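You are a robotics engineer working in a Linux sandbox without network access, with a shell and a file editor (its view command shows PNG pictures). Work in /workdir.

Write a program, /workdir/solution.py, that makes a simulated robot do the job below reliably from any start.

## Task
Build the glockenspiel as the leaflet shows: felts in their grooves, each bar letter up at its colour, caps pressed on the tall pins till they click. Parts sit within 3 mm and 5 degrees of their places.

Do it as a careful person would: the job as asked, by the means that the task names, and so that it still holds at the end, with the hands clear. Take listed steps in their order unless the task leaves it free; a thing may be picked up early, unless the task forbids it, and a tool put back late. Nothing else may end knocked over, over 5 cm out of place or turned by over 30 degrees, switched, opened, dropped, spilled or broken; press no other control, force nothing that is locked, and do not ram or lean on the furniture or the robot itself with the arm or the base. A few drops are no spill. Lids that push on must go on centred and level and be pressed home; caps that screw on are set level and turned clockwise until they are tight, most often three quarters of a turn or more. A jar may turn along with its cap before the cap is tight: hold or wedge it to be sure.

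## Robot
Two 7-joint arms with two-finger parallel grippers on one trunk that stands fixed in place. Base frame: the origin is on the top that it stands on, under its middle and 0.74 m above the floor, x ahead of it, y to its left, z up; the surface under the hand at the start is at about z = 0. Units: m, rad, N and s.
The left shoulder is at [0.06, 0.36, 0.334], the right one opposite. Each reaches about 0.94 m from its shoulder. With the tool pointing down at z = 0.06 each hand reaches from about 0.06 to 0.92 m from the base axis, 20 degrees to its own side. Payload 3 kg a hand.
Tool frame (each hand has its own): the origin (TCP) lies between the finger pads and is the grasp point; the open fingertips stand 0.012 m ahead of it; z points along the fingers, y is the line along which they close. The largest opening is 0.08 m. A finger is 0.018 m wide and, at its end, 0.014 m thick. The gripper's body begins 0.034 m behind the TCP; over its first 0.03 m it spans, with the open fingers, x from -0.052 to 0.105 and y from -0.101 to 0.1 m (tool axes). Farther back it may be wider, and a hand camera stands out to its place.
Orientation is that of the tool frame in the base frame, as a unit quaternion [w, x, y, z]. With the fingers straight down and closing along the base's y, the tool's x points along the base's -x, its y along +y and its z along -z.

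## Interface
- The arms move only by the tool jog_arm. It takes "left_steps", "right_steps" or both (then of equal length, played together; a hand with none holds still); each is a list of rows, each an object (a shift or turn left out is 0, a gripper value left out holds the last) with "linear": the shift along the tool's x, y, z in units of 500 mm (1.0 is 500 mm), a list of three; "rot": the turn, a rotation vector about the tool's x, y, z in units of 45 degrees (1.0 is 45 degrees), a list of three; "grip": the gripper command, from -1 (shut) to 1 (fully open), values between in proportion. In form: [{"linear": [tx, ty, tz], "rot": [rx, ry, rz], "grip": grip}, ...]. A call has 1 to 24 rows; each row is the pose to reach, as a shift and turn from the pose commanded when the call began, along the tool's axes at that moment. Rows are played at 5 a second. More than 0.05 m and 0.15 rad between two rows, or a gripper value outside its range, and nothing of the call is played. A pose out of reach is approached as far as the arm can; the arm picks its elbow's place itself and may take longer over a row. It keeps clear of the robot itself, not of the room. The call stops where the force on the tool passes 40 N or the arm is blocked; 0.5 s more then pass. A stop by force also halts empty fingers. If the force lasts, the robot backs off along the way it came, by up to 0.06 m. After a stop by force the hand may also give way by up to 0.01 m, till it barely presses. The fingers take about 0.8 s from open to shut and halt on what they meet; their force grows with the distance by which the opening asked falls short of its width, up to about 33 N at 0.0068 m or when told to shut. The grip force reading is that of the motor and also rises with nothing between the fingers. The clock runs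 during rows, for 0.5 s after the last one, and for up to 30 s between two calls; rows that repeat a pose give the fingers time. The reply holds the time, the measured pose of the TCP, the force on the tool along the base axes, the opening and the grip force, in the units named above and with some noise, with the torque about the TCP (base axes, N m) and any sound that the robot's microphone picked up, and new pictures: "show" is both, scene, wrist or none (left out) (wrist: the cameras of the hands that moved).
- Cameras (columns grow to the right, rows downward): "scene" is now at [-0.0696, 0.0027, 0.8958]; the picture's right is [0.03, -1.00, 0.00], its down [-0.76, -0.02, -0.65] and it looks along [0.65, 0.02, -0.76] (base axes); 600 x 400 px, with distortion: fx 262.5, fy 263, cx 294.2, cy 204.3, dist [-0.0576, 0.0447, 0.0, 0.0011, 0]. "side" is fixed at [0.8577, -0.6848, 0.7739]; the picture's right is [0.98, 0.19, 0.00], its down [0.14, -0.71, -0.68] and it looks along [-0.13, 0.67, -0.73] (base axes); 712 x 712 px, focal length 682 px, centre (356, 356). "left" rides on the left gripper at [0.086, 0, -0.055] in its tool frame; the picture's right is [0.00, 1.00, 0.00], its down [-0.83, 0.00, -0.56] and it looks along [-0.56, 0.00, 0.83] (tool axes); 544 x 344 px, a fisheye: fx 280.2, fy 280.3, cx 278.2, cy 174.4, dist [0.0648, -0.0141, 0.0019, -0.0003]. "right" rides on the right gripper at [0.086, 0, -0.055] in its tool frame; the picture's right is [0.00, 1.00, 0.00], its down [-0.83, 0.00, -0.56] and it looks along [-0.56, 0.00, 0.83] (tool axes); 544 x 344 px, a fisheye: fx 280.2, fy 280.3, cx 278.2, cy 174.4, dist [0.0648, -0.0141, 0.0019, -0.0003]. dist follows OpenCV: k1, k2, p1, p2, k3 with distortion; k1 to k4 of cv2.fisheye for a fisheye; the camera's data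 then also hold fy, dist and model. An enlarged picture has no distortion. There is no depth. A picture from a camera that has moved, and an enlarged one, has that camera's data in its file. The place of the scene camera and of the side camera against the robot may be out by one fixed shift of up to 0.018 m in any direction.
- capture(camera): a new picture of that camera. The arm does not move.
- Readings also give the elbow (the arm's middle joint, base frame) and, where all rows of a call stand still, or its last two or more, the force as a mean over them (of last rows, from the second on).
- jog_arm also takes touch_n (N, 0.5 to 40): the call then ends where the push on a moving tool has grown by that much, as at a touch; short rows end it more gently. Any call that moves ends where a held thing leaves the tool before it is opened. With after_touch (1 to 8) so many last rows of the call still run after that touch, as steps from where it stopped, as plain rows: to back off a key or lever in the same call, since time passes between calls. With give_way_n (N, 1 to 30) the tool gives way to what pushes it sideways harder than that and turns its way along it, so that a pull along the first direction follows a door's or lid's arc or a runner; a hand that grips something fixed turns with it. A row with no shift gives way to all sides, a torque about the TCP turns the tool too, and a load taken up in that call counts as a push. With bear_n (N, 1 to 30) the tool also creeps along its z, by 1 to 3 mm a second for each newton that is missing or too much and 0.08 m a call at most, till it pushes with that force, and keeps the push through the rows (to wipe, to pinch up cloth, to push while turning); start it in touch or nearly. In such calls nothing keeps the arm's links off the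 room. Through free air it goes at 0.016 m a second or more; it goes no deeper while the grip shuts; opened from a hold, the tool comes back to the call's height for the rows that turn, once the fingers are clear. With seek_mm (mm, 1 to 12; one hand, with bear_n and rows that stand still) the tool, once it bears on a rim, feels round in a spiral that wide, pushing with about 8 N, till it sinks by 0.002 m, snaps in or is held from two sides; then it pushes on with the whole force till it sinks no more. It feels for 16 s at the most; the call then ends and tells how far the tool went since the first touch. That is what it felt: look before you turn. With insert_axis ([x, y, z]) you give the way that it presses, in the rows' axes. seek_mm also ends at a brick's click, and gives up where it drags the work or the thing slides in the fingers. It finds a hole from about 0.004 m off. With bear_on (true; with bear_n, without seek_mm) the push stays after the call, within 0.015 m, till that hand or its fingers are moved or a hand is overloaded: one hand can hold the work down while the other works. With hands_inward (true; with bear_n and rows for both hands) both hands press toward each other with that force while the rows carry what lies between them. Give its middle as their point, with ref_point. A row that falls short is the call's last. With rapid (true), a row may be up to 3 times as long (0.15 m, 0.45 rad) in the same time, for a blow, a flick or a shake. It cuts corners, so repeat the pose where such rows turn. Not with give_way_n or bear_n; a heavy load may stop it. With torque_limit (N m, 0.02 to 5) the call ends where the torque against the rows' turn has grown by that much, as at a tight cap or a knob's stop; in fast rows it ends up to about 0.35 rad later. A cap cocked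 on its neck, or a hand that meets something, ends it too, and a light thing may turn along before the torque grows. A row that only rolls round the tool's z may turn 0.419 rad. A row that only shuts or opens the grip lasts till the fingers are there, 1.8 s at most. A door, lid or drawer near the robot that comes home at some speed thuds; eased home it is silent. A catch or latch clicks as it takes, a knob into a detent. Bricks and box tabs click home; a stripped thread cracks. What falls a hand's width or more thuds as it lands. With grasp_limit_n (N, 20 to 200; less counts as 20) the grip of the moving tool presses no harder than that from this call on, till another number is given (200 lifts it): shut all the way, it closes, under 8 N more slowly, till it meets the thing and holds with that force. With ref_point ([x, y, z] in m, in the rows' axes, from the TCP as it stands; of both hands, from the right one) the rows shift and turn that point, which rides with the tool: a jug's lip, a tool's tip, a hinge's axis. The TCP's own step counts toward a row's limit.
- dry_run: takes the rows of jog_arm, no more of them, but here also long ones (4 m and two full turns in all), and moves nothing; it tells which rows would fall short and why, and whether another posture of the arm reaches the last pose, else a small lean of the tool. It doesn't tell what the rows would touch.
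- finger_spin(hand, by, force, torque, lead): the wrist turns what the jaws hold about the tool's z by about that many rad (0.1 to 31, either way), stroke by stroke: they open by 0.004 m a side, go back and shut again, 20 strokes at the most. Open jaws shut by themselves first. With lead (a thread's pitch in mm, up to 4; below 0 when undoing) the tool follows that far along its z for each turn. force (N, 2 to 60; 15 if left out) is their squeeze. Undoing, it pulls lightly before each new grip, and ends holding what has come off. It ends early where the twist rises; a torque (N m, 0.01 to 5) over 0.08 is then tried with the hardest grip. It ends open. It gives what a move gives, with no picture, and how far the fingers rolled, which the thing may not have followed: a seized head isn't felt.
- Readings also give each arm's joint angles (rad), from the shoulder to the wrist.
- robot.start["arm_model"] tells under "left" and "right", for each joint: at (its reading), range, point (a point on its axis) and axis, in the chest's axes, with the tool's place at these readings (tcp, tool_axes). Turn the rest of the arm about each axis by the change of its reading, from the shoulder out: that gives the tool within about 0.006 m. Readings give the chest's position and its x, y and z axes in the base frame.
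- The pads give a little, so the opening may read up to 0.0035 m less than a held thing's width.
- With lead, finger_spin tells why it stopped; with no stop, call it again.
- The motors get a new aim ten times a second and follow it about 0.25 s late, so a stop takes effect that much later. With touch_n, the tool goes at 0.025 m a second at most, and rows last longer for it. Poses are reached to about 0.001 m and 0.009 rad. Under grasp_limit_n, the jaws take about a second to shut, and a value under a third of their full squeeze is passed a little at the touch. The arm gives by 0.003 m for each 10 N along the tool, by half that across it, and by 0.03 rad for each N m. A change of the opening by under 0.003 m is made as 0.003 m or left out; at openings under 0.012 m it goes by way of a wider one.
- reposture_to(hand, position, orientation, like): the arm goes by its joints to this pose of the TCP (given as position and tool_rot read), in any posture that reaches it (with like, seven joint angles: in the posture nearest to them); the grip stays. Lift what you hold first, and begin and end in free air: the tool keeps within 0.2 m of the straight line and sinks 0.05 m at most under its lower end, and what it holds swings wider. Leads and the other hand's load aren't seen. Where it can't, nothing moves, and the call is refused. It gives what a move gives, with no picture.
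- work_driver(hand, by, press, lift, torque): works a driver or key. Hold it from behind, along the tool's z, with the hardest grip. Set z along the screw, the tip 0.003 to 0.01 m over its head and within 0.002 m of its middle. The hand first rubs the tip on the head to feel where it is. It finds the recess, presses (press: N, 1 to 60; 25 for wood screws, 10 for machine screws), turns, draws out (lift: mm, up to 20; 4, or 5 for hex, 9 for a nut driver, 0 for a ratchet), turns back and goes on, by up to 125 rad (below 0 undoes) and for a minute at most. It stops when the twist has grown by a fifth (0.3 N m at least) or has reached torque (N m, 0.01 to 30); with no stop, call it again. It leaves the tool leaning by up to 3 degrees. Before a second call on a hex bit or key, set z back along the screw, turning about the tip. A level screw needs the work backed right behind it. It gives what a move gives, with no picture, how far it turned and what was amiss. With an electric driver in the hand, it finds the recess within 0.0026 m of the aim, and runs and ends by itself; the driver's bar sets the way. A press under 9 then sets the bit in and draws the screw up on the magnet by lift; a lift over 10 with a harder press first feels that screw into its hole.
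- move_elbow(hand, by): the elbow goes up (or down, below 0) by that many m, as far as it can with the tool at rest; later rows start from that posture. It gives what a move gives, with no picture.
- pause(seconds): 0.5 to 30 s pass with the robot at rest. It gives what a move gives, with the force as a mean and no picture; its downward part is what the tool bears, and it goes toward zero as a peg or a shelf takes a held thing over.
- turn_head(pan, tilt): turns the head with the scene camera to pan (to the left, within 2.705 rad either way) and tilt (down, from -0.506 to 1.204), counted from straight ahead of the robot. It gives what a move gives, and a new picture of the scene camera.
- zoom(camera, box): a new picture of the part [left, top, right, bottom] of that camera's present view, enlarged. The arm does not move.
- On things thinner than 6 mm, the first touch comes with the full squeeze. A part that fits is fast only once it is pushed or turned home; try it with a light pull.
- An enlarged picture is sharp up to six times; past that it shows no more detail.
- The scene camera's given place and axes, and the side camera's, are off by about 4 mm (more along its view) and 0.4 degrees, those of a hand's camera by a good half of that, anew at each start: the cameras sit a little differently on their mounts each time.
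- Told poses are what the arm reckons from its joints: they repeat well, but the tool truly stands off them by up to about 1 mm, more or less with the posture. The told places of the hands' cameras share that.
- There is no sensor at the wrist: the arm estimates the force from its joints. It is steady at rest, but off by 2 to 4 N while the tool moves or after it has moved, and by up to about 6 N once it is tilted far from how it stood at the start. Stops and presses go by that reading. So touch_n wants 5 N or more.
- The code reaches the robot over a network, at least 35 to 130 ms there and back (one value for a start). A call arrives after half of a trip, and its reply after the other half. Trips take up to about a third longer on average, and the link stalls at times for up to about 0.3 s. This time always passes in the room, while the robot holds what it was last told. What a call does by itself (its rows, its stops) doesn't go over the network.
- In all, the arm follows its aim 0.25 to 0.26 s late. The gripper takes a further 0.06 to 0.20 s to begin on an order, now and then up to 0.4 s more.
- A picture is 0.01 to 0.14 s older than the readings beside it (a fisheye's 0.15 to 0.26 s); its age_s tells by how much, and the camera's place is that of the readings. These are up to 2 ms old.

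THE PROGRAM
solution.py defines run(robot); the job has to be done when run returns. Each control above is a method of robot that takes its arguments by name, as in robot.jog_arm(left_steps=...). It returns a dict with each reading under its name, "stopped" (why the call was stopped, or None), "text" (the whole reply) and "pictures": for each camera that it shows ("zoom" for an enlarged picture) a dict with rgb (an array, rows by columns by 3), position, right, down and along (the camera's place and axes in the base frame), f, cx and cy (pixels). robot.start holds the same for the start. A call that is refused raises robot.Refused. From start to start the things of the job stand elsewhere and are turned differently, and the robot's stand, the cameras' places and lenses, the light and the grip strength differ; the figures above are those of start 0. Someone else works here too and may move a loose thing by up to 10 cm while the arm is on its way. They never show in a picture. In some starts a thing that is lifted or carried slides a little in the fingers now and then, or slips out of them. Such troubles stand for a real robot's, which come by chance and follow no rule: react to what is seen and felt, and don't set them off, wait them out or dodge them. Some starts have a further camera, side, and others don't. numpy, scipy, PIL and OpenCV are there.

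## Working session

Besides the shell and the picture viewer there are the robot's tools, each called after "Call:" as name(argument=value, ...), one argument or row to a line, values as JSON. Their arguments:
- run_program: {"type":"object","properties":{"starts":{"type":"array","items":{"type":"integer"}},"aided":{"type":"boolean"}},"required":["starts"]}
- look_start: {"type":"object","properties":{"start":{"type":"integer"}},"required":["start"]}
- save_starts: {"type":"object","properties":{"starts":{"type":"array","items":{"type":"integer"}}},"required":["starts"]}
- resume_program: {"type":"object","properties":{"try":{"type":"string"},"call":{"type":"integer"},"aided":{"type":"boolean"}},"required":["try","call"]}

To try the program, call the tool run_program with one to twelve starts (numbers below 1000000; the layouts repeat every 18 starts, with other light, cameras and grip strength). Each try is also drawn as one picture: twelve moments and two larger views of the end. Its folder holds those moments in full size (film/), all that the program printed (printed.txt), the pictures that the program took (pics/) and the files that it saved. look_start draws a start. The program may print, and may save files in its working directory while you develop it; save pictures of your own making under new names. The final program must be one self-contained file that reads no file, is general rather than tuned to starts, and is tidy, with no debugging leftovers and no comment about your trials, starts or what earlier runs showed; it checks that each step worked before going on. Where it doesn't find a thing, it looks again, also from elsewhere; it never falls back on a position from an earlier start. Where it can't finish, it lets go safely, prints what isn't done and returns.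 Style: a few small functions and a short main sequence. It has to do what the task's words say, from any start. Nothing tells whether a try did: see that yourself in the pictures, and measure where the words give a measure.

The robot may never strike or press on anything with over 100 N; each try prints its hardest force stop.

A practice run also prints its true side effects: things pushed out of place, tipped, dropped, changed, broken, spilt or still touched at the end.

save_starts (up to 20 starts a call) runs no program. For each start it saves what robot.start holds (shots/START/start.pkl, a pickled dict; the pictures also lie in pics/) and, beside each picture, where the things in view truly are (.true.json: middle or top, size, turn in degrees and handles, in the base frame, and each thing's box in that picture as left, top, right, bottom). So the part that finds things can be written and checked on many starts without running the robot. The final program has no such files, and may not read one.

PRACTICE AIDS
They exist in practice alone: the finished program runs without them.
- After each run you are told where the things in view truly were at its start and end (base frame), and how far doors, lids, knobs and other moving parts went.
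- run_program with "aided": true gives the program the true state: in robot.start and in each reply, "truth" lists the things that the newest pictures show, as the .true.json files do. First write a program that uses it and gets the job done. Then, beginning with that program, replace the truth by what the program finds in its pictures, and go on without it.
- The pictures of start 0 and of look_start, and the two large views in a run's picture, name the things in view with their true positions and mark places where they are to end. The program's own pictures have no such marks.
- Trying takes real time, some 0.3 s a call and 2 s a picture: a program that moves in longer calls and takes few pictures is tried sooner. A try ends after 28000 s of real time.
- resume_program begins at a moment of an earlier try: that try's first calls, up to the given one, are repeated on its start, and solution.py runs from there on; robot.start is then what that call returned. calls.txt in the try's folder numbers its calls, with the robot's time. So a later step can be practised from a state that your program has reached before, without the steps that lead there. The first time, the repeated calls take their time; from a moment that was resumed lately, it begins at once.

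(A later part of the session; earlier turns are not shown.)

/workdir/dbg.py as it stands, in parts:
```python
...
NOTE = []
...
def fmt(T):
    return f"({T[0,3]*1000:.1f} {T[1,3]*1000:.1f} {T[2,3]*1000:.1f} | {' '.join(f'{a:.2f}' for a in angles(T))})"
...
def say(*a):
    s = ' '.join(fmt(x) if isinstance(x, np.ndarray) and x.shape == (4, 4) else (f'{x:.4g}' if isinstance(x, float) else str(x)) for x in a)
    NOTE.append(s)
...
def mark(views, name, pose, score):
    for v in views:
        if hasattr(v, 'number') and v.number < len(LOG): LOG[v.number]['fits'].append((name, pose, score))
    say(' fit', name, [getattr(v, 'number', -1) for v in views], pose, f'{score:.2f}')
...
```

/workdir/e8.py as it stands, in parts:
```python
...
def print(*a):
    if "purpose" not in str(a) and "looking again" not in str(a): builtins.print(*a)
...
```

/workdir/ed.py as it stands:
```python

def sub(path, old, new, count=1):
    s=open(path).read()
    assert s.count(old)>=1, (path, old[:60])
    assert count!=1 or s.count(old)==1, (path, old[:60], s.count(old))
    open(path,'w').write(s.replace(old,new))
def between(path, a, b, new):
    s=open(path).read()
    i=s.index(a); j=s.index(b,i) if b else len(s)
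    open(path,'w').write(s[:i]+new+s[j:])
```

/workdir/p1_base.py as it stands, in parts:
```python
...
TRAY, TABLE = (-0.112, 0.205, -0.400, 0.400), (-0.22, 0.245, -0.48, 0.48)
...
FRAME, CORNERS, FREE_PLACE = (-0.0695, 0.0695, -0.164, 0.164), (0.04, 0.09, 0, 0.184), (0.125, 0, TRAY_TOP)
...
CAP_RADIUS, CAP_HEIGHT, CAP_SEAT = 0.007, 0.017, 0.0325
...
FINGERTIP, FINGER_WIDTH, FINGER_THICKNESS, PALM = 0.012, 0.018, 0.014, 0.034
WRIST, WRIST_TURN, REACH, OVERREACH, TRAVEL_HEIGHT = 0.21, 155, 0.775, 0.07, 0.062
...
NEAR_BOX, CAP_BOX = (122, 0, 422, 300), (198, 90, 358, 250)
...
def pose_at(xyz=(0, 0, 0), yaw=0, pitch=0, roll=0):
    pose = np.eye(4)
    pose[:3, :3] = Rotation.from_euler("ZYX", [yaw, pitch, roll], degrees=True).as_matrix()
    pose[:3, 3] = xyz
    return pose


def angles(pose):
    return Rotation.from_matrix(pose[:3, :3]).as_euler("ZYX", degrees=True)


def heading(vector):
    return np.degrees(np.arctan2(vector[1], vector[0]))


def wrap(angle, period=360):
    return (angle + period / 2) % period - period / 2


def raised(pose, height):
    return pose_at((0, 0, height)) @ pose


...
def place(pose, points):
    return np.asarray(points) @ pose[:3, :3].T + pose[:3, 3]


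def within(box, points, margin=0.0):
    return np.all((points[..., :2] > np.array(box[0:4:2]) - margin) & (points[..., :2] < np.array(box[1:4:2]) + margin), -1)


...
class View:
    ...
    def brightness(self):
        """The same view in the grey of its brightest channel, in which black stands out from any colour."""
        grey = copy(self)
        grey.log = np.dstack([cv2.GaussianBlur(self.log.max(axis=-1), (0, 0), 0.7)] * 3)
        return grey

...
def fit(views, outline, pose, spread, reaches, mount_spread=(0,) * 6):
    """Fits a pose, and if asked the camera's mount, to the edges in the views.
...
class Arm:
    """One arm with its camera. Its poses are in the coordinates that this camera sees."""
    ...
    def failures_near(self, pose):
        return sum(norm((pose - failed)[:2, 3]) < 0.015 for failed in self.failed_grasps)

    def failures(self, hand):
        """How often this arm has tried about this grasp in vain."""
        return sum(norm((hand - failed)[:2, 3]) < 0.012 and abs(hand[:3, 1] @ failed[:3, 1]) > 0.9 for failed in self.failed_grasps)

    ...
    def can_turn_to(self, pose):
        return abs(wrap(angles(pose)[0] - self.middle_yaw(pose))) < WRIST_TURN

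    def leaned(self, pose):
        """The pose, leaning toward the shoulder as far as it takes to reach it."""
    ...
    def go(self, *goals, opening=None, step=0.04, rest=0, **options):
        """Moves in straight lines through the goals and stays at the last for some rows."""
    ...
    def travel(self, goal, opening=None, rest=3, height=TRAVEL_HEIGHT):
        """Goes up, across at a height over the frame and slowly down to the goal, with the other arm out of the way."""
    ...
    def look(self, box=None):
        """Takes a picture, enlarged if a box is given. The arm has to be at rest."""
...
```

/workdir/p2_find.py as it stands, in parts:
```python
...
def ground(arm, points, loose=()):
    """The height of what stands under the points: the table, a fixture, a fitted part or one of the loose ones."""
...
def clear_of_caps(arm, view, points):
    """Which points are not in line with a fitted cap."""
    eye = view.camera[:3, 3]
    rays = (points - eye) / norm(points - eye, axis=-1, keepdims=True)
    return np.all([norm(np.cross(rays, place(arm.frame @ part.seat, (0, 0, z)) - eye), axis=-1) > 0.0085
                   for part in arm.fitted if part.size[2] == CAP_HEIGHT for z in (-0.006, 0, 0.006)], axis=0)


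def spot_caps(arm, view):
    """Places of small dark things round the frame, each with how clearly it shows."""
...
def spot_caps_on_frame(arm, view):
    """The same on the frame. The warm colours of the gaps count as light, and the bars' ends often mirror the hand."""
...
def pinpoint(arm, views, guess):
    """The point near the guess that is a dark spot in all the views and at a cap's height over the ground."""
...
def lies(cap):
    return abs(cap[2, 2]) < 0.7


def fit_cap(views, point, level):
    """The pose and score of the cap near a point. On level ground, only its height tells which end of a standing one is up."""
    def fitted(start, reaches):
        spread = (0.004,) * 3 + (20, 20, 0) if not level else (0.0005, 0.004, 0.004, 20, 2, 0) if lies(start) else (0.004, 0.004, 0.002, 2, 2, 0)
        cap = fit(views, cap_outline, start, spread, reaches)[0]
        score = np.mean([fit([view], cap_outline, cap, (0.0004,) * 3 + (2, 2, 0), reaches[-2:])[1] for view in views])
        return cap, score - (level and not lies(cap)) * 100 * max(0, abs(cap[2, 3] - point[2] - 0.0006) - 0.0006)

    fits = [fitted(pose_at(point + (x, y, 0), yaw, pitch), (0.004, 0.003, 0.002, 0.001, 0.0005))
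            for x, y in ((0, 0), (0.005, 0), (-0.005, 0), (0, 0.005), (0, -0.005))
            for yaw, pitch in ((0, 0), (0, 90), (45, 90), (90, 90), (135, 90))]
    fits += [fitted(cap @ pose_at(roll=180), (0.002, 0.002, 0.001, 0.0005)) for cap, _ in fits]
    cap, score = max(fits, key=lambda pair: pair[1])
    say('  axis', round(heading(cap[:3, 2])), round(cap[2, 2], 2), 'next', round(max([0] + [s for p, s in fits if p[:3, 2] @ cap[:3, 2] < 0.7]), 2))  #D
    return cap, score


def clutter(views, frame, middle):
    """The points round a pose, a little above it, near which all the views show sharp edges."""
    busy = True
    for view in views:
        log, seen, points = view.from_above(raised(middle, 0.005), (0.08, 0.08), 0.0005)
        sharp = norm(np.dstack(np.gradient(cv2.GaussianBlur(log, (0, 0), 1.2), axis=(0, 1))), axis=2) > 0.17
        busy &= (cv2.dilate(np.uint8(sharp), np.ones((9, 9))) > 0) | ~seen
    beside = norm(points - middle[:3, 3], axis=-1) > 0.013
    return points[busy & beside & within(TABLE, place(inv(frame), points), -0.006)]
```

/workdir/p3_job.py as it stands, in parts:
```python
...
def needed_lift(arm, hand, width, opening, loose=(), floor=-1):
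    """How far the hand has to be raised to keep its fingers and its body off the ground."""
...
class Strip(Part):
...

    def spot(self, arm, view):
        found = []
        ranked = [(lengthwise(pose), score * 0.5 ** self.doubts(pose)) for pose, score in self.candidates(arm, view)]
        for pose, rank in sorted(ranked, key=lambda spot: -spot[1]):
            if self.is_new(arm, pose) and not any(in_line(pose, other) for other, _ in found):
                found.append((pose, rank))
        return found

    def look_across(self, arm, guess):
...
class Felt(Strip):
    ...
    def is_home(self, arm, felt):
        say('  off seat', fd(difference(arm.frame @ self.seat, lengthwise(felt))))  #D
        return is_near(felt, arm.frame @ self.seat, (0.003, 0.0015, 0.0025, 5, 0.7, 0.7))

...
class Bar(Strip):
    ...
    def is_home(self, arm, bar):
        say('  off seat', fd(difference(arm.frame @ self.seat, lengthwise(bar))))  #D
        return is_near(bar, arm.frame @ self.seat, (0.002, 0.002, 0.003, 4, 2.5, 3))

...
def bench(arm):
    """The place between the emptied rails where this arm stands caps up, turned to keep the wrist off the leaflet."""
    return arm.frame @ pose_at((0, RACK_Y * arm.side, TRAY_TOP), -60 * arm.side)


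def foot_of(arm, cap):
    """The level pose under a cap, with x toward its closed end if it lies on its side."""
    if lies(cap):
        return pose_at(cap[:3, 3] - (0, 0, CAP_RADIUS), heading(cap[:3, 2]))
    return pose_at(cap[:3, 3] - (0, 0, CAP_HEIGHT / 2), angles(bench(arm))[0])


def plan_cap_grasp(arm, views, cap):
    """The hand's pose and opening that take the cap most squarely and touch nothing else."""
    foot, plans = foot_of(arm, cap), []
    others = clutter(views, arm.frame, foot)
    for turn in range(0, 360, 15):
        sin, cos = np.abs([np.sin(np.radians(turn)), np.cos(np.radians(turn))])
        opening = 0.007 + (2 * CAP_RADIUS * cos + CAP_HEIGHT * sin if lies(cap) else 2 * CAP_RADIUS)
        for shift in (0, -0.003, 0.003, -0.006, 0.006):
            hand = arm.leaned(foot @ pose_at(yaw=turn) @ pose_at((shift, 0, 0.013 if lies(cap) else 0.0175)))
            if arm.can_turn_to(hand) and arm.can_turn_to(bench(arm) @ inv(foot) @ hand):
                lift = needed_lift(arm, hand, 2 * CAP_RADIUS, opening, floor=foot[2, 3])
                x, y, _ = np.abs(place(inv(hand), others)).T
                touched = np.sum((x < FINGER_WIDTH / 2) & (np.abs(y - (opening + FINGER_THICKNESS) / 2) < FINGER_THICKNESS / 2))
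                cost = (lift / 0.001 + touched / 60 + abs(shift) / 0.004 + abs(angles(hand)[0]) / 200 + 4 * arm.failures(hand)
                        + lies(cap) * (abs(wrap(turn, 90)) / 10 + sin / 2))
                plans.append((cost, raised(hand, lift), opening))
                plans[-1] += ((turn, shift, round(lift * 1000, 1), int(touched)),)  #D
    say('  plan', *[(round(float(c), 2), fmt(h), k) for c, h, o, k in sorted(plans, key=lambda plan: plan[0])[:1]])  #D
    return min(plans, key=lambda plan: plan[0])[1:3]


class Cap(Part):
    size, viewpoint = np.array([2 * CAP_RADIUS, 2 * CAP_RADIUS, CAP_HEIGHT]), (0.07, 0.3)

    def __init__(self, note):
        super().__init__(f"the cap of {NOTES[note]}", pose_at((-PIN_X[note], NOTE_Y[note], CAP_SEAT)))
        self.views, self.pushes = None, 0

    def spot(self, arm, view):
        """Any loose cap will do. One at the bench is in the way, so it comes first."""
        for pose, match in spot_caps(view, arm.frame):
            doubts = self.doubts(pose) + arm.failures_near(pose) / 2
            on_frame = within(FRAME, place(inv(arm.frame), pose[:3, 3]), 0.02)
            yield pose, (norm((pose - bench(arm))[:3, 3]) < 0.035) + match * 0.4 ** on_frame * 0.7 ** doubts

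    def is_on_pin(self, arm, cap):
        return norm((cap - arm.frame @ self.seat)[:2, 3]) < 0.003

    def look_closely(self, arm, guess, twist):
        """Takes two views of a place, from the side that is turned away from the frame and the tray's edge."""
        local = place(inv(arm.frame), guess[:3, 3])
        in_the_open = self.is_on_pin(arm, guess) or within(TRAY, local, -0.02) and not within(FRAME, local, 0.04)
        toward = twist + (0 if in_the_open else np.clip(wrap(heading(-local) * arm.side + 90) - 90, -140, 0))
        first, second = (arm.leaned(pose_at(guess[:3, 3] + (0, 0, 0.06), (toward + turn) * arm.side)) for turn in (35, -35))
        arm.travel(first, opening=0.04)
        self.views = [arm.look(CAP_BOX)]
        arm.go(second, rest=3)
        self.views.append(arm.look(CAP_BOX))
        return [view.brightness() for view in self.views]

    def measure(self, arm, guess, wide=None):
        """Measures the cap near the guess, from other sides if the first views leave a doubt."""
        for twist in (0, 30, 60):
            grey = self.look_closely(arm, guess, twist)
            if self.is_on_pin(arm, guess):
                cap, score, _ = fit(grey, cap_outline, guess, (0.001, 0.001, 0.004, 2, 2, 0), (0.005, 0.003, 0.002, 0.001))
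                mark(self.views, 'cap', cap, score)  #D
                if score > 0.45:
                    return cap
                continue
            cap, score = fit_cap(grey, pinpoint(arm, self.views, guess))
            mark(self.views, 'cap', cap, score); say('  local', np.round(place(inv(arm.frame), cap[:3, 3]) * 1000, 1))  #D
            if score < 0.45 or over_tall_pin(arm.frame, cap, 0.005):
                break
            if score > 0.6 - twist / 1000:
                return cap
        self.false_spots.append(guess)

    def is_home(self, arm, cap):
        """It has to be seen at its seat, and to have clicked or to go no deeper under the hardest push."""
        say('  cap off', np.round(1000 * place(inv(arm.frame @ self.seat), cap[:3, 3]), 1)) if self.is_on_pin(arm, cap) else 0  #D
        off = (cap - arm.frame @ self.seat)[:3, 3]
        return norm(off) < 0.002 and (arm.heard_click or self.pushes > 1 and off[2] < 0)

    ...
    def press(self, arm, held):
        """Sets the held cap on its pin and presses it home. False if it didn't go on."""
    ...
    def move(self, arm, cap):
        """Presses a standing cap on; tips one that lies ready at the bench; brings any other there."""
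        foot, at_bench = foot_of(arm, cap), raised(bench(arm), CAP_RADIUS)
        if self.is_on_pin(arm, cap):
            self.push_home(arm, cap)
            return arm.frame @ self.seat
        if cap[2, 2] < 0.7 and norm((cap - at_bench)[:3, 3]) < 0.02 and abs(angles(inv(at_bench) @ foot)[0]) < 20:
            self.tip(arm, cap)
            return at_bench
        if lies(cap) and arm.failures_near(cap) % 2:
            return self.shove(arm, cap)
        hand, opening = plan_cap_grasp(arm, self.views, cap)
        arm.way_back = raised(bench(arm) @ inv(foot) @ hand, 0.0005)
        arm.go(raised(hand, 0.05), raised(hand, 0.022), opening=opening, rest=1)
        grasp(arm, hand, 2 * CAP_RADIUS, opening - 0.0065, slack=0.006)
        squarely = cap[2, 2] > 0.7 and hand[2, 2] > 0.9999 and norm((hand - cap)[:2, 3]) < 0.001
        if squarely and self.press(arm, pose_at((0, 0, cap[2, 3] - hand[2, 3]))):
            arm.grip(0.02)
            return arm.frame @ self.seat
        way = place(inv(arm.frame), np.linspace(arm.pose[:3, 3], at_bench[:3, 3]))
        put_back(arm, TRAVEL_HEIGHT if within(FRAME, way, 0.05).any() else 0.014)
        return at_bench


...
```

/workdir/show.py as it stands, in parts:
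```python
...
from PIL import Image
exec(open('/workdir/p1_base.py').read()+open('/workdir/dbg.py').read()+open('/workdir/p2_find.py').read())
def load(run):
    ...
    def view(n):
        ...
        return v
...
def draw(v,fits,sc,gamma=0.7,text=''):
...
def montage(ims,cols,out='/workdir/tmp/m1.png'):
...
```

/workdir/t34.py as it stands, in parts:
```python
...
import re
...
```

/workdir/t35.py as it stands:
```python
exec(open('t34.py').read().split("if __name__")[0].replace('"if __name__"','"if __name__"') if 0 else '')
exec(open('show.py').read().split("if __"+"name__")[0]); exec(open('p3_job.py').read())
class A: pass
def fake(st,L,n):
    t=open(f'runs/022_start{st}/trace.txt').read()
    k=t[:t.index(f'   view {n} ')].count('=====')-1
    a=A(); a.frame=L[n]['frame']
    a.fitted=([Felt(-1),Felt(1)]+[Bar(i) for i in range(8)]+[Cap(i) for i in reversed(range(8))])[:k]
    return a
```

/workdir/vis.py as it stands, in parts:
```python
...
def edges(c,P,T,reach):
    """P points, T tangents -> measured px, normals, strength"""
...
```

```bash
cd /workdir && cat > t33.py <<'E'
from ed import *
between('p2_find.py','def fit_cap(','def clutter(','''def fit_cap(views, point, level):
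    """The pose and score of the cap near a point. On level ground, only its height tells which end of a standing one is up."""
    def fitted(start, reaches):
        spread = (0.0005, 0.004, 0.004, 20, 2, 0) if lies(start) else (0.004, 0.004, 0.002, 2, 2, 0)
        cap = fit(views, cap_outline, start, spread if level else (0.004, 0.004, 0.004, 20, 20, 0), reaches)[0]
        score = np.mean([fit([view], cap_outline, cap, (0.0004,) * 3 + (2, 2, 0), reaches[-2:])[1] for view in views])
        return cap, score - (level and not lies(cap)) * 100 * max(0, abs(cap[2, 3] - point[2] - 0.0006) - 0.0006)

    axes = [(0, 0), *product(range(0, 180, 45), [90] if level else [45, 90, 135])]
    fits = [fitted(pose_at(point + (x, y, 0), yaw, pitch), (0.004, 0.003, 0.002, 0.001, 0.0005))
            for x, y in ((0, 0), (0.005, 0), (-0.005, 0), (0, 0.005), (0, -0.005)) for yaw, pitch in axes]
    fits += [fitted(cap @ pose_at(roll=180), (0.002, 0.002, 0.001, 0.0005)) for cap, _ in fits]
    cap, score = max(fits, key=lambda pair: pair[1])
    say('  axis', round(heading(cap[:3, 2])), round(cap[2, 2], 2), 'next', round(max([0] + [s for p, s in fits if p[:3, 2] @ cap[:3, 2] < 0.7]), 2))  #D
    return cap, score


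''')
sub('p2_find.py','''    """The points round a pose, a little above it, near which all the views show sharp edges."""''','''    """The points round a pose and off the frame, a little above the pose, near which all the views show sharp edges."""''')
sub('p2_find.py','''    beside = norm(points - middle[:3, 3], axis=-1) > 0.013
    return points[busy & beside & within(TABLE, place(inv(frame), points), -0.006)]''','''    beside, local = norm(points - middle[:3, 3], axis=-1) > 0.013, place(inv(frame), points)
    return points[busy & beside & within(TABLE, local, -0.006) & ~within(FRAME, local, 0.01)]''')
between('p3_job.py','def plan_cap_grasp(','class Cap(Part)','''def plan_cap_grasp(arm, views, cap):
    """The hand's pose and opening that take the cap most squarely and touch nothing else."""
    foot, plans = foot_of(arm, cap), []
    others = clutter(views, arm.frame, foot)
    turns = [*range(0, 360, 15), *(angles(inv(foot) @ arm.frame)[0] + np.arange(0, 360, 90))]
    pitches = (0, -20, 20) if near_frame(arm, cap) else (0,)
    for turn, pitch, shift in product(turns, pitches, np.arange(-0.006, 0.007, 0.002)):
        hand = arm.leaned(foot @ pose_at(yaw=turn) @ pose_at((shift, 0, 0.013 if lies(cap) else 0.0175), pitch=pitch))
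        if arm.can_turn_to(hand) and arm.can_turn_to(bench(arm) @ inv(foot) @ hand):
            width = 2 * CAP_RADIUS * norm(np.cross(cap[:3, 2], hand[:3, 1])) + CAP_HEIGHT * abs(cap[:3, 2] @ hand[:3, 1])
            width = width if abs(cap[2, 2]) < 0.98 else 2 * CAP_RADIUS
            opening = width + 0.007
            lift = needed_lift(arm, hand, 2 * CAP_RADIUS, opening, floor=foot[2, 3])
            x, y, _ = np.abs(place(inv(hand), others)).T
            touched = np.sum((x < FINGER_WIDTH / 2) & (np.abs(y - (opening + FINGER_THICKNESS) / 2) < FINGER_THICKNESS / 2))
            cost = (lift / 0.001 + width / 0.002 + touched / 60 + abs(shift) / 0.003 + abs(pitch) / 20
                    + abs(angles(hand)[0]) / 200 + 4 * arm.failures(hand))
            plans.append((cost, raised(hand, lift), opening))
            plans[-1] += ((round(turn), pitch, round(shift * 1000), round(float(lift) * 1000, 1), int(touched)),)  #D
    say('  plan', *[(round(float(c) - 7, 2), fmt(h), k) for c, h, o, k in sorted(plans, key=lambda plan: plan[0])[:1]])  #D
    return min(plans, key=lambda plan: plan[0])[1:3]


''')
sub('p3_job.py','''def foot_of(arm, cap):''','''def near_frame(arm, pose):
    return within(FRAME, place(inv(arm.frame), pose[:3, 3]), 0.045)


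def foot_of(arm, cap):''')
between('p3_job.py','''    def spot(self, arm, view):
        """Any loose cap''','''    def is_on_pin(''','''    def spot(self, arm, view):
        """Any loose cap will do. One at the bench is in the way, so it comes first."""
        over_frame = within(FRAME, place(inv(arm.frame), view.camera[:3, 3]), 0.06)
        for pose, match in (*spot_caps(arm, view), *(spot_caps_on_frame(arm, view) if over_frame else ())):
            doubts = self.doubts(pose) + arm.failures_near(pose) / 2
            yield pose, (norm((pose - bench(arm))[:3, 3]) < 0.035) + match * 0.7 ** doubts

''')
between('p3_job.py','''    def look_closely(''','''    def is_home(self, arm, cap):''','''    def look_closely(self, arm, guess, twist):
        """Takes two views of a place, from the side that is turned away from the frame and the tray's edge."""
        local = place(inv(arm.frame), guess[:3, 3])
        in_the_open = self.is_on_pin(arm, guess) or within(TRAY, local, -0.02) and not near_frame(arm, guess)
        toward = twist + (0 if in_the_open else np.clip(wrap(heading(-local) * arm.side + 90) - 90, -140, 0))
        back = max(0, TRAVEL_HEIGHT - 0.06 - local[2]) if within(FRAME, local, 0.07) else 0
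        first, second = (arm.leaned(pose_at(guess[:3, 3], (toward + turn) * arm.side) @ pose_at((-0.75 * back, 0, 0.06 + back)))
                         for turn in (35, -35))
        arm.travel(first, opening=0.04)
        self.views = [arm.look(CAP_BOX)]
        arm.go(second, rest=3)
        self.views.append(arm.look(CAP_BOX))
        return [view.brightness() for view in self.views]

    def measure(self, arm, guess, wide=None):
        """Measures the cap near the guess, from other sides if the first views leave a doubt."""
        for twist in (0, 30, 60):
            grey = self.look_closely(arm, guess, twist)
            if self.is_on_pin(arm, guess):
                cap, score, _ = fit(grey, cap_outline, guess, (0.001, 0.001, 0.004, 2, 2, 0), (0.005, 0.003, 0.002, 0.001))
                mark(self.views, 'cap', cap, score)  #D
                if score > 0.45:
                    return cap
                continue
            point = pinpoint(arm, self.views, guess)
            cap, score = fit_cap(grey, point, level=point[2] < arm.frame[2, 3])
            mark(self.views, 'cap', cap, score); say('  local', np.round(place(inv(arm.frame), cap[:3, 3]) * 1000, 1))  #D
            if score < 0.45 or not is_loose(arm, cap):
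                break
            if score > 0.6 - twist / 1000:
                return cap
        self.false_spots.append(guess)

''')
sub('p3_job.py','''def foot_of(arm, cap):''','''def is_loose(arm, cap):
    """Whether a cap is neither as high as one on a pin nor inside something else."""
    return ground(arm, cap[:3, 3]) - 0.002 < cap[2, 3] < arm.frame[2, 3] + CAP_SEAT - 0.002


def foot_of(arm, cap):''')
sub('p3_job.py','''        if lies(cap) and arm.failures_near(cap) % 2:''','''        if lies(cap) and arm.failures_near(cap) % 2 and not near_frame(arm, cap):''')
sub('p3_job.py','''        arm.go(raised(hand, 0.05), raised(hand, 0.022), opening=opening, rest=1)
''','''        arm.travel(raised(hand, 0.022), opening=opening, rest=1)
''')
sub('p3_job.py','''        squarely = cap[2, 2] > 0.7 and hand[2, 2] > 0.9999 and norm((hand - cap)[:2, 3]) < 0.001
        if squarely and self.press(''','''        squarely = cap[2, 2] > 0.7 and hand[2, 2] > 0.9999 and norm((hand - cap)[:2, 3]) < 0.001
        if squarely and not near_frame(arm, cap) and self.press(''')
E
python3 t33.py; grep -n "over_tall_pin" p*.py
```

```text
(no output)
```

```bash
cd /workdir && cat > t33.py <<'E'
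from ed import *
sub('p2_find.py','if part.size[2] == CAP_HEIGHT for z','if isinstance(part, Cap) for z')
sub('p3_job.py','''np.array([2 * CAP_RADIUS, 2 * CAP_RADIUS, CAP_HEIGHT]), (0.07, 0.3)''','''np.array([1.7 * CAP_RADIUS, 1.7 * CAP_RADIUS, CAP_HEIGHT]), (0.07, 0.3)''')
E
python3 t33.py; cat > t38.py <<'E'
exec(open('t35.py').read().split('\n',1)[1])
import re,sys,time
class R: start={}
for st,n in ((64,192),(68,101),(71,251),(65,101),(65,178),(65,180),(71,146),(68,185),(71,181),(60,136),(55,92)):
    L,view=load(f'22_{st}')
    vs=[view(n),view(n+1)]; f=fake(st,L,n); a=Arm(R,L[n]['arm']); a.frame,a.fitted=f.frame,f.fitted
    guess=pose_at(place(vs[0].hand,(0,0,-0.06)))
    t0=time.time(); p=pinpoint(a,vs,guess)
    cap,s=fit_cap([v.brightness() for v in vs],p,p[2]<a.frame[2,3]); t1=time.time()
    hand,o=plan_cap_grasp(a,vs,cap)
    print(st,n,f'{s:.2f}',np.round(place(inv(a.frame),cap[:3,3])*1000,1),np.round(a.frame[:3,:3].T@cap[:3,2],2),is_loose(a,cap),NOTE[-1][7:],f'{t1-t0:.1f}s {time.time()-t1:.1f}s',flush=True)
E
python3 t38.py
```

```text
64 192 0.69 [-25.   69.9  25. ] [ 0.82  0.54 -0.19] True (6.93, '(619.1 30.9 71.6 | 90.03 0.00 0.00)', (56, 0, 2, 1.8, 0)) 5.1s 0.7s
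68 101 0.64 [-23.2  73.8  24.4] [ 0.6  -0.7  -0.39] True (5.96, '(572.4 84.9 70.7 | -79.25 0.00 0.00)', (330, 0, 0, 2.4, 0)) 5.1s 0.7s
71 251 0.78 [-11.3 106.3  23.4] [-0.03 -0.62  0.79] True (1.77, '(583.0 118.9 70.9 | -90.10 0.00 0.00)', (330, 0, -2, 0.4, 0)) 5.1s 0.8s
65 101 0.69 [-18.1 180.1 -17.8] [ 0.01 -0.01  1.  ] True (9.54, '(577.1 246.2 29.4 | -74.97 -20.00 0.00)', (345, -20, -6, 0.0, 370)) 2.1s 0.8s
65 178 0.58 [-17.5 180.2 -18.7] [ 0.01 -0.02  1.  ] True (7.33, '(578.4 240.8 28.5 | -89.96 -20.00 0.00)', (330, -20, 0, 0.0, 353)) 2.1s 0.8s
65 180 0.69 [-33.7 185.8 -20.2] [ 0.8  -0.6   0.03] True (13.97, '(562.2 252.3 25.0 | -89.96 0.00 0.00)', (307, 0, -6, 1.0, 393)) 2.1s 0.7s
71 146 0.79 [-32.4 178.3 -19.5] [-0.29 -0.96 -0.01] True (14.44, '(563.7 194.7 34.1 | -106.92 0.00 0.00)', (0, 0, -6, 9.5, 146)) 2.1s 0.8s
68 185 0.72 [ -15.2 -179.6  -19.2] [-0.26  0.96  0.01] True (5.75, '(579.9 -176.4 24.6 | 105.24 0.00 0.00)', (0, 0, -6, 0.2, 183)) 1.9s 0.7s
71 181 0.65 [ -10.8 -182.4  -19.3] [ 0.22 -0.98  0.01] True (2.9, '(582.5 -173.6 24.8 | -77.49 0.00 0.00)', (0, 0, 0, 0.3, 135)) 2.1s 0.7s
60 136 0.80 [-36.5   0.3  27.9] [0.04 0.01 1.  ] True (0.37, '(559.6 10.2 75.1 | -74.97 0.00 0.00)', (345, 0, 0, 0.0, 0)) 5.1s 0.7s
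55 92 0.71 [  3.5 194.5 -19.1] [-0.07  1.    0.01] True (4.0, '(597.3 154.6 24.5 | -56.00 0.00 0.00)', (210, 0, 0, 0.1, 20)) 2.3s 0.7s
```

```bash
cd /workdir && sed -i 's/np.arange(-0.006, 0.007, 0.002))/np.arange(-0.008, 0.009, 0.002))/' p3_job.py && cat > t39.py <<'E'
exec(open('t35.py').read().split('\n',1)[1])
st=68
L,view=load(f'22_{st}')
ims=[]
for n,l in enumerate(L):
    if n>55 and l['pic'].get('model')=='fisheye' and l['arm']=='right':
        e=place(inv(l['frame']),np.array(l['pic']['position']))
        if e[1]<-0.2:
            v=view(n); a=fake(st,L,n)
            print(n,np.round(e*1000),' '.join(f"({p[0,3]*1000:.0f},{p[1,3]*1000:.0f}){m:.2f}" for p,m in list(spot_caps(a,v))[:6]))
            if n>200 and len(ims)<4: ims.append(draw(v,[],1.3,text=str(n)))
montage(ims,2)
E
python3 t39.py; python3 tr.py 22_68 | grep -n "=====\|DROP\|MISSED" | tail -32 | cut -c1-110
```

```text
121 [ -10. -298.  285.] (717,-442)0.98 (782,-308)0.94 (774,-197)0.90 (721,-281)0.70 (676,-123)0.26 (647,-165)0.13
124 [  26. -457.  287.] (777,-198)1.46 (717,-448)1.05 (723,-283)1.01 (788,-310)1.00 (782,-310)1.00 (657,-164)0.20
148 [  -8. -299.  288.] (717,-441)0.91 (782,-308)0.90 (675,-122)0.21 (658,-164)0.13
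160 [  26. -462.  286.] (718,-448)0.97 (665,-164)0.21 (577,-179)0.51 (673,-122)0.13
166 [  28. -455.  286.] (718,-447)1.00 (577,-179)0.56 (665,-164)0.21 (674,-122)0.17
176 [  -7. -301.  286.] (717,-441)0.91 (675,-123)0.21
182 [  -6. -300.  286.] (717,-442)1.00 (581,-176)0.72 (675,-124)0.23 (657,-165)0.13
194 [  -6. -299.  286.] (717,-441)0.96 (675,-123)0.21 (657,-165)0.13
198 [-117. -250.  286.] (714,-441)0.86 (520,-123)0.25 (643,-162)0.21 (680,-119)0.15 (658,-163)0.14
206 [  24. -299.  286.] (718,-441)0.94 (675,-124)0.32 (661,-165)0.13 (649,-166)0.13
210 [  -7. -301.  286.] (716,-441)0.94 (675,-123)0.23 (660,-165)0.13 (647,-165)0.13
217 [  28. -456.  286.] (719,-447)1.01 (665,-164)0.21 (673,-122)0.14
218 [  -7. -300.  287.] (716,-441)0.91 (675,-123)0.24 (647,-166)0.13 (659,-165)0.12
222 [-118. -249.  285.] (714,-441)0.86 (519,-123)0.28 (643,-162)0.20 (663,-163)0.14
226 [  22. -299.  285.] (718,-441)0.95 (674,-124)0.31 (659,-165)0.13 (648,-166)0.12
232 [  28. -456.  287.] (718,-447)1.01 (664,-164)0.21 (674,-122)0.17
239 [  24. -453.  286.] (719,-446)1.05 (664,-164)0.21 (673,-122)0.17
240 [  -8. -300.  286.] (716,-441)1.02 (675,-123)0.26 (647,-165)0.13
242 [-117. -251.  287.] (710,-441)0.85 (519,-124)0.29 (643,-163)0.21 (680,-120)0.17 (660,-164)0.14 (577,-318)0.32
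244 [  22. -301.  287.] (718,-441)0.96 (673,-124)0.31 (662,-165)0.14
248 [  23. -452.  285.] (718,-447)1.11 (659,-164)0.21 (674,-122)0.17
256 [  33. -461.  285.] (718,-448)1.04 (664,-164)0.22 (673,-122)0.12
257 [  -8. -300.  287.] (717,-441)1.01 (675,-123)0.22 (647,-165)0.13 (657,-165)0.13
259 [-116. -249.  284.] (710,-440)0.86 (519,-124)0.31 (642,-162)0.20 (666,-163)0.13
261 [  23. -300.  285.] (717,-442)0.96 (673,-124)0.31 (657,-166)0.14
265 [  30. -462.  287.] (717,-448)1.02 (664,-164)0.21 (674,-122)0.16
272 [  -7. -300.  287.] (717,-440)0.98 (675,-122)0.23 (649,-165)0.13
286 [-117. -250.  285.] (709,-441)0.89 (717,-442)0.89 (519,-123)0.29 (643,-162)0.18 (680,-118)0.15 (661,-163)0.13
300 [  23. -300.  285.] (718,-441)0.94 (674,-123)0.31 (662,-165)0.13
505:DROP 0.609 (42.8 154.9 62.1 | 11.46 -0.34 -0.03)
506:MISSED dropped on purpose
544:DROP 0.2524 (-6.7 236.7 61.8 | 22.93 -0.16 0.20)
545:MISSED dropped on purpose
585:DROP 0.8802 (-33.0 81.6 63.4 | 3.65 0.13 -0.34)
586:MISSED dropped on purpose
637:MISSED the fingers met something on their way
668:DROP 0.5833 (-22.2 -107.9 61.7 | 6.63 -0.11 -0.01)
669:MISSED dropped on purpose
707:DROP 0.3301 (-13.0 -197.4 61.9 | 20.38 0.25 -0.07)
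708:MISSED dropped on purpose
719:MISSED the fingers met something on their way
732:MISSED the fingers met something on their way
767:DROP 0.6013 (-26.4 -147.4 62.1 | 24.36 -0.11 -0.02)
768:MISSED dropped on purpose
826:MISSED the fingers met something on their way
853:MISSED the fingers met something on their way
868:MISSED the fingers met something on their way
```

View /workdir/tmp/m1.png

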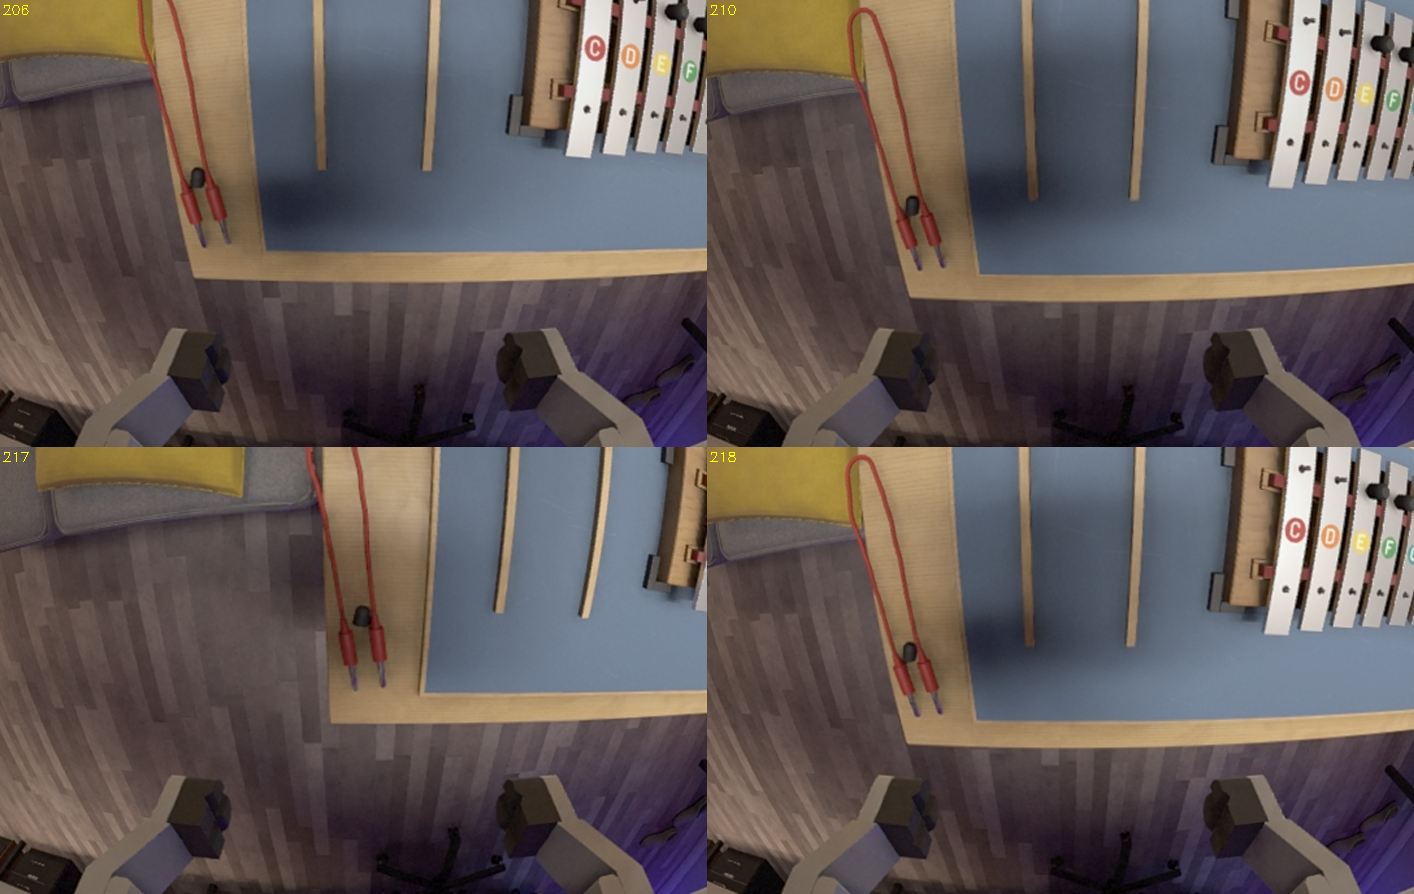

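```bash
cd /workdir && python3 tr.py 22_68 | grep -v "pinpoint\|^  axis" | awk 'NR>400' | grep -A4 "fit cap.*(7[01][0-9]\.[0-9] -4[34]" | cut -c1-190 | head -90
```

```text
 fit cap [122, 123] (718.4 -446.7 6.1 | 150.88 88.26 -15.88) 0.80
  local [ 124.7 -455.8  -31.5]
  plan (14.49, '(718.4 -446.7 12.4 | 16.76 0.00 0.00)', (210, 0, np.float64(0.3), 653))
   . 951.9 r (718.2 -447.5 23.5 | 16.80 -0.13 0.10) e[-0.37 -0.71 11.12] w 0.028 E [0.35, -0.32, 0.48] F [-0.7, 0.9, 0.3] {'touch_n': 7} !! stopped in row 5: TOUCH
MISSED the fingers met something on their way
--
 fit cap [156, 157] (718.3 -446.5 5.9 | 173.75 88.51 6.57) 0.82
  local [ 124.6 -455.6  -31.7]
 fit cap [158, 159] (718.4 -446.7 6.2 | 170.40 88.66 3.73) 0.78
  local [ 124.7 -455.8  -31.3]
  plan (16.62, '(717.0 -452.5 12.4 | 76.66 0.00 0.00)', (270, -0.006, np.float64(0.1), 847))
   . 1363 r (716.8 -452.9 25.7 | 76.76 0.09 0.07) e[-0.39 0.11 13.30] w 0.024 E [0.35, -0.24, 0.43] F [0.1, -0.2, 0.8] {'touch_n': 7} !! stopped in row 4: TOUCH
MISSED the fingers met something on their way
 fit cap [161, 162] (718.5 -446.6 6.0 | 150.48 90.00 -15.48) 0.83
  local [ 124.8 -455.7  -31.6]
 fit frame [163] (593.5 8.9 37.6 | -0.03 0.00 0.00) 0.33
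  frame shift [-0.06 -0.16 0.00 | 0.00 0.00 -0.05]
 fit cap [164, 165] (718.3 -446.8 6.5 | -29.61 88.93 164.61) 0.81
  local [ 124.7 -455.9  -31.1]
  plan (16.87, '(718.3 -446.8 12.5 | -74.22 0.00 0.00)', (120, 0, 0, 784))
   . 1436 r (718.6 -447.3 26.2 | -74.06 0.21 0.27) e[0.57 0.10 13.72] w 0.029 E [0.34, -0.21, 0.4] F [-1.5, 1.1, 0.1] {'touch_n': 7} !! stopped in row 4: TOUCH
MISSED the fingers met something on their way
--
 fit cap [213, 214] (718.5 -446.8 6.0 | 151.19 88.30 -16.19) 0.84
  local [ 124.9 -455.9  -31.5]
 fit cap [215, 216] (718.3 -446.8 6.1 | 171.48 88.63 4.68) 0.83
  local [ 124.7 -455.9  -31.5]
  plan (18.71, '(718.3 -446.8 12.4 | 16.80 0.00 0.00)', (210, 0, np.float64(0.3), 666))
   . 1919 r (718.5 -447.5 23.3 | 16.68 0.11 0.02) e[-0.05 -0.69 10.91] w 0.028 E [0.35, -0.23, 0.42] F [-1.0, 0.2, 1.7] {'touch_n': 7} !! stopped in row 5: TOUCH
MISSED the fingers met something on their way
--
 fit cap [235, 236] (718.5 -447.0 5.9 | 168.29 88.46 0.67) 0.85
  local [ 124.8 -456.2  -31.7]
 fit cap [237, 238] (718.5 -447.0 6.3 | 172.32 88.68 5.56) 0.83
  local [ 124.8 -456.1  -31.3]
  plan (19.4, '(714.1 -442.9 12.4 | 136.76 0.00 0.00)', (330, 0.006, np.float64(0.1), 833))
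   . 2087 r (714.9 -443.5 25.9 | 136.82 0.26 0.02) e[-1.04 -0.09 13.58] w 0.028 E [0.35, -0.27, 0.46] F [0.0, 0.0, 0.7] {'touch_n': 7} !! stopped in row 4: TOUCH
MISSED the fingers met something on their way
--
 fit cap [251, 252] (719.0 -447.7 6.4 | -5.18 88.88 -171.87) 0.82
  local [ 125.3 -456.8  -31.2]
 fit cap [253, 254] (718.5 -447.4 6.1 | 168.40 88.70 1.29) 0.88
  local [ 124.9 -456.5  -31.4]
  plan (18.07, '(722.9 -451.5 12.4 | 137.10 0.00 0.00)', (330, -0.006, np.float64(0.2), 744))
   . 2228 r (723.0 -451.7 25.8 | 137.44 0.15 0.07) e[-0.16 0.08 13.41] w 0.028 E [0.35, -0.26, 0.44] F [-0.3, -0.1, 0.4] {'touch_n': 7} !! stopped in row 5: TOUCH
MISSED the fingers met something on their way
```

```bash
cd /workdir && python3 tr.py 21_68 | grep -v "pinpoint\|^  axis" | grep -A4 "fit cap.*(7[01][0-9]\.[0-9] -4[34]" | cut -c1-190 | head -40; ls shots | head -50
```

```text
0
1
10
11
12
13
14
15
16
17
2
3
4
5
6
7
8
9
```

```bash
cd /workdir && python3 tr.py 22_68 -m | grep -v "pinpoint\|^  axis" | grep -A9 "fit cap \[\(156\|213\|235\|251\)," | grep -v "^  local" | cut -c1-200 | head -44; python3 show.py 22_68 4 0.65 156 157 158 159 251 252 253 254
```

```text
 fit cap [156, 157] (718.3 -446.5 5.9 | 173.75 88.51 6.57) 0.82
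   . 1332 r (714.8 -439.9 99.5 | 140.27 0.11 -0.04) e[0.74 0.36 -0.03] w 0.0398 E [0.32, -0.31, 0.52] F [0.8, 1.2, -1.9]  
   . 1333 r (715.0 -440.0 99.4 | 140.27 0.11 -0.04) e[-0.00 0.00 -0.00] w 0.0398 E [0.32, -0.31, 0.52] F [0.5, 1.3, -1.6] elbow 
   . 1334 r (715.0 -440.0 99.4 | 140.27 0.11 -0.04) e[-0.00 0.00 -0.00] w 0.0398 E [0.32, -0.31, 0.52] F [0.6, 1.4, -1.8] elbow 
   . 1335 r (715.0 -440.0 99.4 | 140.27 0.11 -0.04) e[-0.00 0.00 -0.00] w 0.0398 E [0.32, -0.31, 0.52] F [0.5, 1.4, -1.7] elbow 
   . 1338 r (733.2 -447.3 98.0 | 166.33 28.55 0.79) e[-29.65 -2.59 49.56] w 0 E [0.32, -0.31, 0.53] F [-3.0, 1.5, 0.6]  
   . 1339 r (733.7 -447.4 89.3 | 166.33 28.55 0.79) e[-33.24 -2.60 54.76] w 0 E [0.32, -0.31, 0.52] F [-2.1, 0.8, 0.6] {'touch_n': 7} 
   . 1340 r (729.9 -445.5 83.2 | 166.43 28.37 1.20) e[-64.72 -3.61 29.54] w 0 E [0.32, -0.31, 0.52] F [-2.0, 1.2, 0.4] {'touch_n': 9} 
   . 1341 r (729.9 -445.3 99.4 | 166.43 28.37 1.20) e[0.10 -0.20 -0.09] w 0 E [0.32, -0.31, 0.53] F [-2.4, 0.9, -0.1]  
--
 fit cap [213, 214] (718.5 -446.8 6.0 | 151.19 88.30 -16.19) 0.84
   . 1883 r (714.6 -440.8 99.7 | 140.12 0.25 -0.33) e[0.42 0.74 0.18] w 0.04 E [0.32, -0.31, 0.52] F [-0.3, 0.0, -1.2]  
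   . 1884 r (714.7 -440.7 99.5 | 140.12 0.25 -0.33) e[0.00 0.00 -0.00] w 0.04 E [0.32, -0.31, 0.52] F [-0.5, 0.0, -0.7] elbow 
   . 1885 r (714.7 -440.7 99.5 | 140.12 0.25 -0.33) e[0.00 0.00 -0.00] w 0.04 E [0.32, -0.31, 0.52] F [-0.3, 0.0, -0.9] elbow 
   . 1886 r (714.7 -440.7 99.5 | 140.12 0.25 -0.33) e[0.00 0.00 -0.00] w 0.04 E [0.32, -0.31, 0.52] F [-0.4, -0.1, -0.8] elbow 
   . 1889 r (733.6 -447.3 97.9 | 166.57 28.40 0.75) e[-29.60 -2.79 49.31] w 0 E [0.32, -0.31, 0.53] F [-2.6, -0.4, 0.3]  
   . 1890 r (734.0 -447.0 87.0 | 166.48 28.30 0.86) e[-31.93 -3.17 52.70] w 0 E [0.32, -0.31, 0.52] F [-3.1, 0.8, -0.5] {'touch_n': 7} 
   . 1891 r (730.6 -444.9 81.3 | 166.81 28.48 1.28) e[-63.92 -4.48 27.65] w 0 E [0.33, -0.31, 0.52] F [-2.0, 0.0, -0.8] {'touch_n': 9} 
   . 1892 r (730.1 -445.6 99.0 | 166.36 28.13 1.32) e[0.54 0.79 -0.33] w 0 E [0.32, -0.3, 0.53] F [-2.2, 0.9, -0.8]  
--
 fit cap [235, 236] (718.5 -447.0 5.9 | 168.29 88.46 0.67) 0.85
   . 2060 r (717.4 -446.9 99.2 | 140.38 0.07 -0.15) e[-0.45 -0.24 -0.37] w 0.04 E [0.32, -0.31, 0.52] F [-1.0, 1.1, 0.1]  
   . 2061 r (717.4 -446.7 99.0 | 140.38 0.07 -0.15) e[-0.00 0.00 0.00] w 0.04 E [0.32, -0.32, 0.52] F [-1.3, 1.7, 0.1] elbow 
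   . 2062 r (717.5 -446.8 99.1 | 140.38 0.07 -0.15) e[0.00 0.00 0.00] w 0.04 E [0.32, -0.32, 0.52] F [-1.4, 1.7, 0.1] elbow 
   . 2063 r (717.5 -446.8 99.1 | 140.38 0.07 -0.15) e[0.00 0.00 0.00] w 0.04 E [0.32, -0.32, 0.52] F [-1.4, 1.6, 0.0] elbow 
   . 2066 r (730.6 -448.1 100.4 | 165.37 27.73 -0.30) e[-28.61 -1.52 52.91] w 0 E [0.32, -0.31, 0.53] F [-1.4, 1.5, -0.3]  
   . 2067 r (731.9 -447.5 90.4 | 165.62 27.79 0.23) e[-32.10 -2.38 56.67] w 0 E [0.32, -0.31, 0.52] F [-2.0, 0.6, -0.2] {'touch_n': 7} 
   . 2068 r (728.3 -446.3 84.3 | 165.83 27.94 0.62) e[-63.89 -2.78 31.28] w 0 E [0.32, -0.31, 0.52] F [-2.4, 1.0, 0.4] {'touch_n': 9} 
   . 2069 r (729.1 -445.8 99.8 | 165.83 27.94 0.62) e[-0.69 -0.68 -0.09] w 0 E [0.31, -0.31, 0.53] F [-2.7, 0.4, -1.0]  
--
 fit cap [251, 252] (719.0 -447.7 6.4 | -5.18 88.88 -171.87) 0.82
   . 2195 r (716.6 -447.4 99.0 | 140.01 -0.05 -0.47) e[0.98 0.70 -0.52] w 0.04 E [0.32, -0.31, 0.52] F [-0.4, 0.7, -0.6]  
   . 2196 r (716.9 -447.4 99.0 | 140.01 0.06 -0.51) e[-0.00 0.00 0.00] w 0.04 E [0.32, -0.31, 0.52] F [-0.6, 0.5, -0.7] elbow 
   . 2197 r (716.9 -447.4 99.0 | 140.01 0.06 -0.51) e[-0.00 0.00 0.00] w 0.04 E [0.32, -0.31, 0.52] F [-0.7, 0.4, -0.7] elbow 
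   . 2198 r (716.8 -447.4 99.0 | 140.01 0.06 -0.51) e[-0.00 0.00 -0.00] w 0.04 E [0.32, -0.31, 0.52] F [-0.5, 0.5, -0.6] elbow 
   . 2200 r (734.7 -448.7 96.9 | 166.27 29.00 0.61) e[-29.53 -2.69 47.80] w 0 E [0.32, -0.31, 0.53] F [-2.9, 0.6, 0.2]  
   . 2202 r (734.3 -447.2 85.8 | 166.46 28.60 1.30) e[-30.84 -4.06 51.55] w 0 E [0.32, -0.31, 0.52] F [-2.6, 0.0, 0.9] {'touch_n': 7} 
   . 2203 r (729.2 -446.3 79.9 | 165.97 28.74 1.28) e[-61.52 -3.76 27.02] w 0 E [0.33, -0.31, 0.52] F [-1.1, -0.5, 0.6] {'touch_n': 9} 
   . 2204 r (728.8 -445.6 98.4 | 165.98 28.63 1.29) e[1.03 -0.60 -0.71] w 0 E [0.32, -0.31, 0.53] F [-2.6, 0.4, -0.5]  
```

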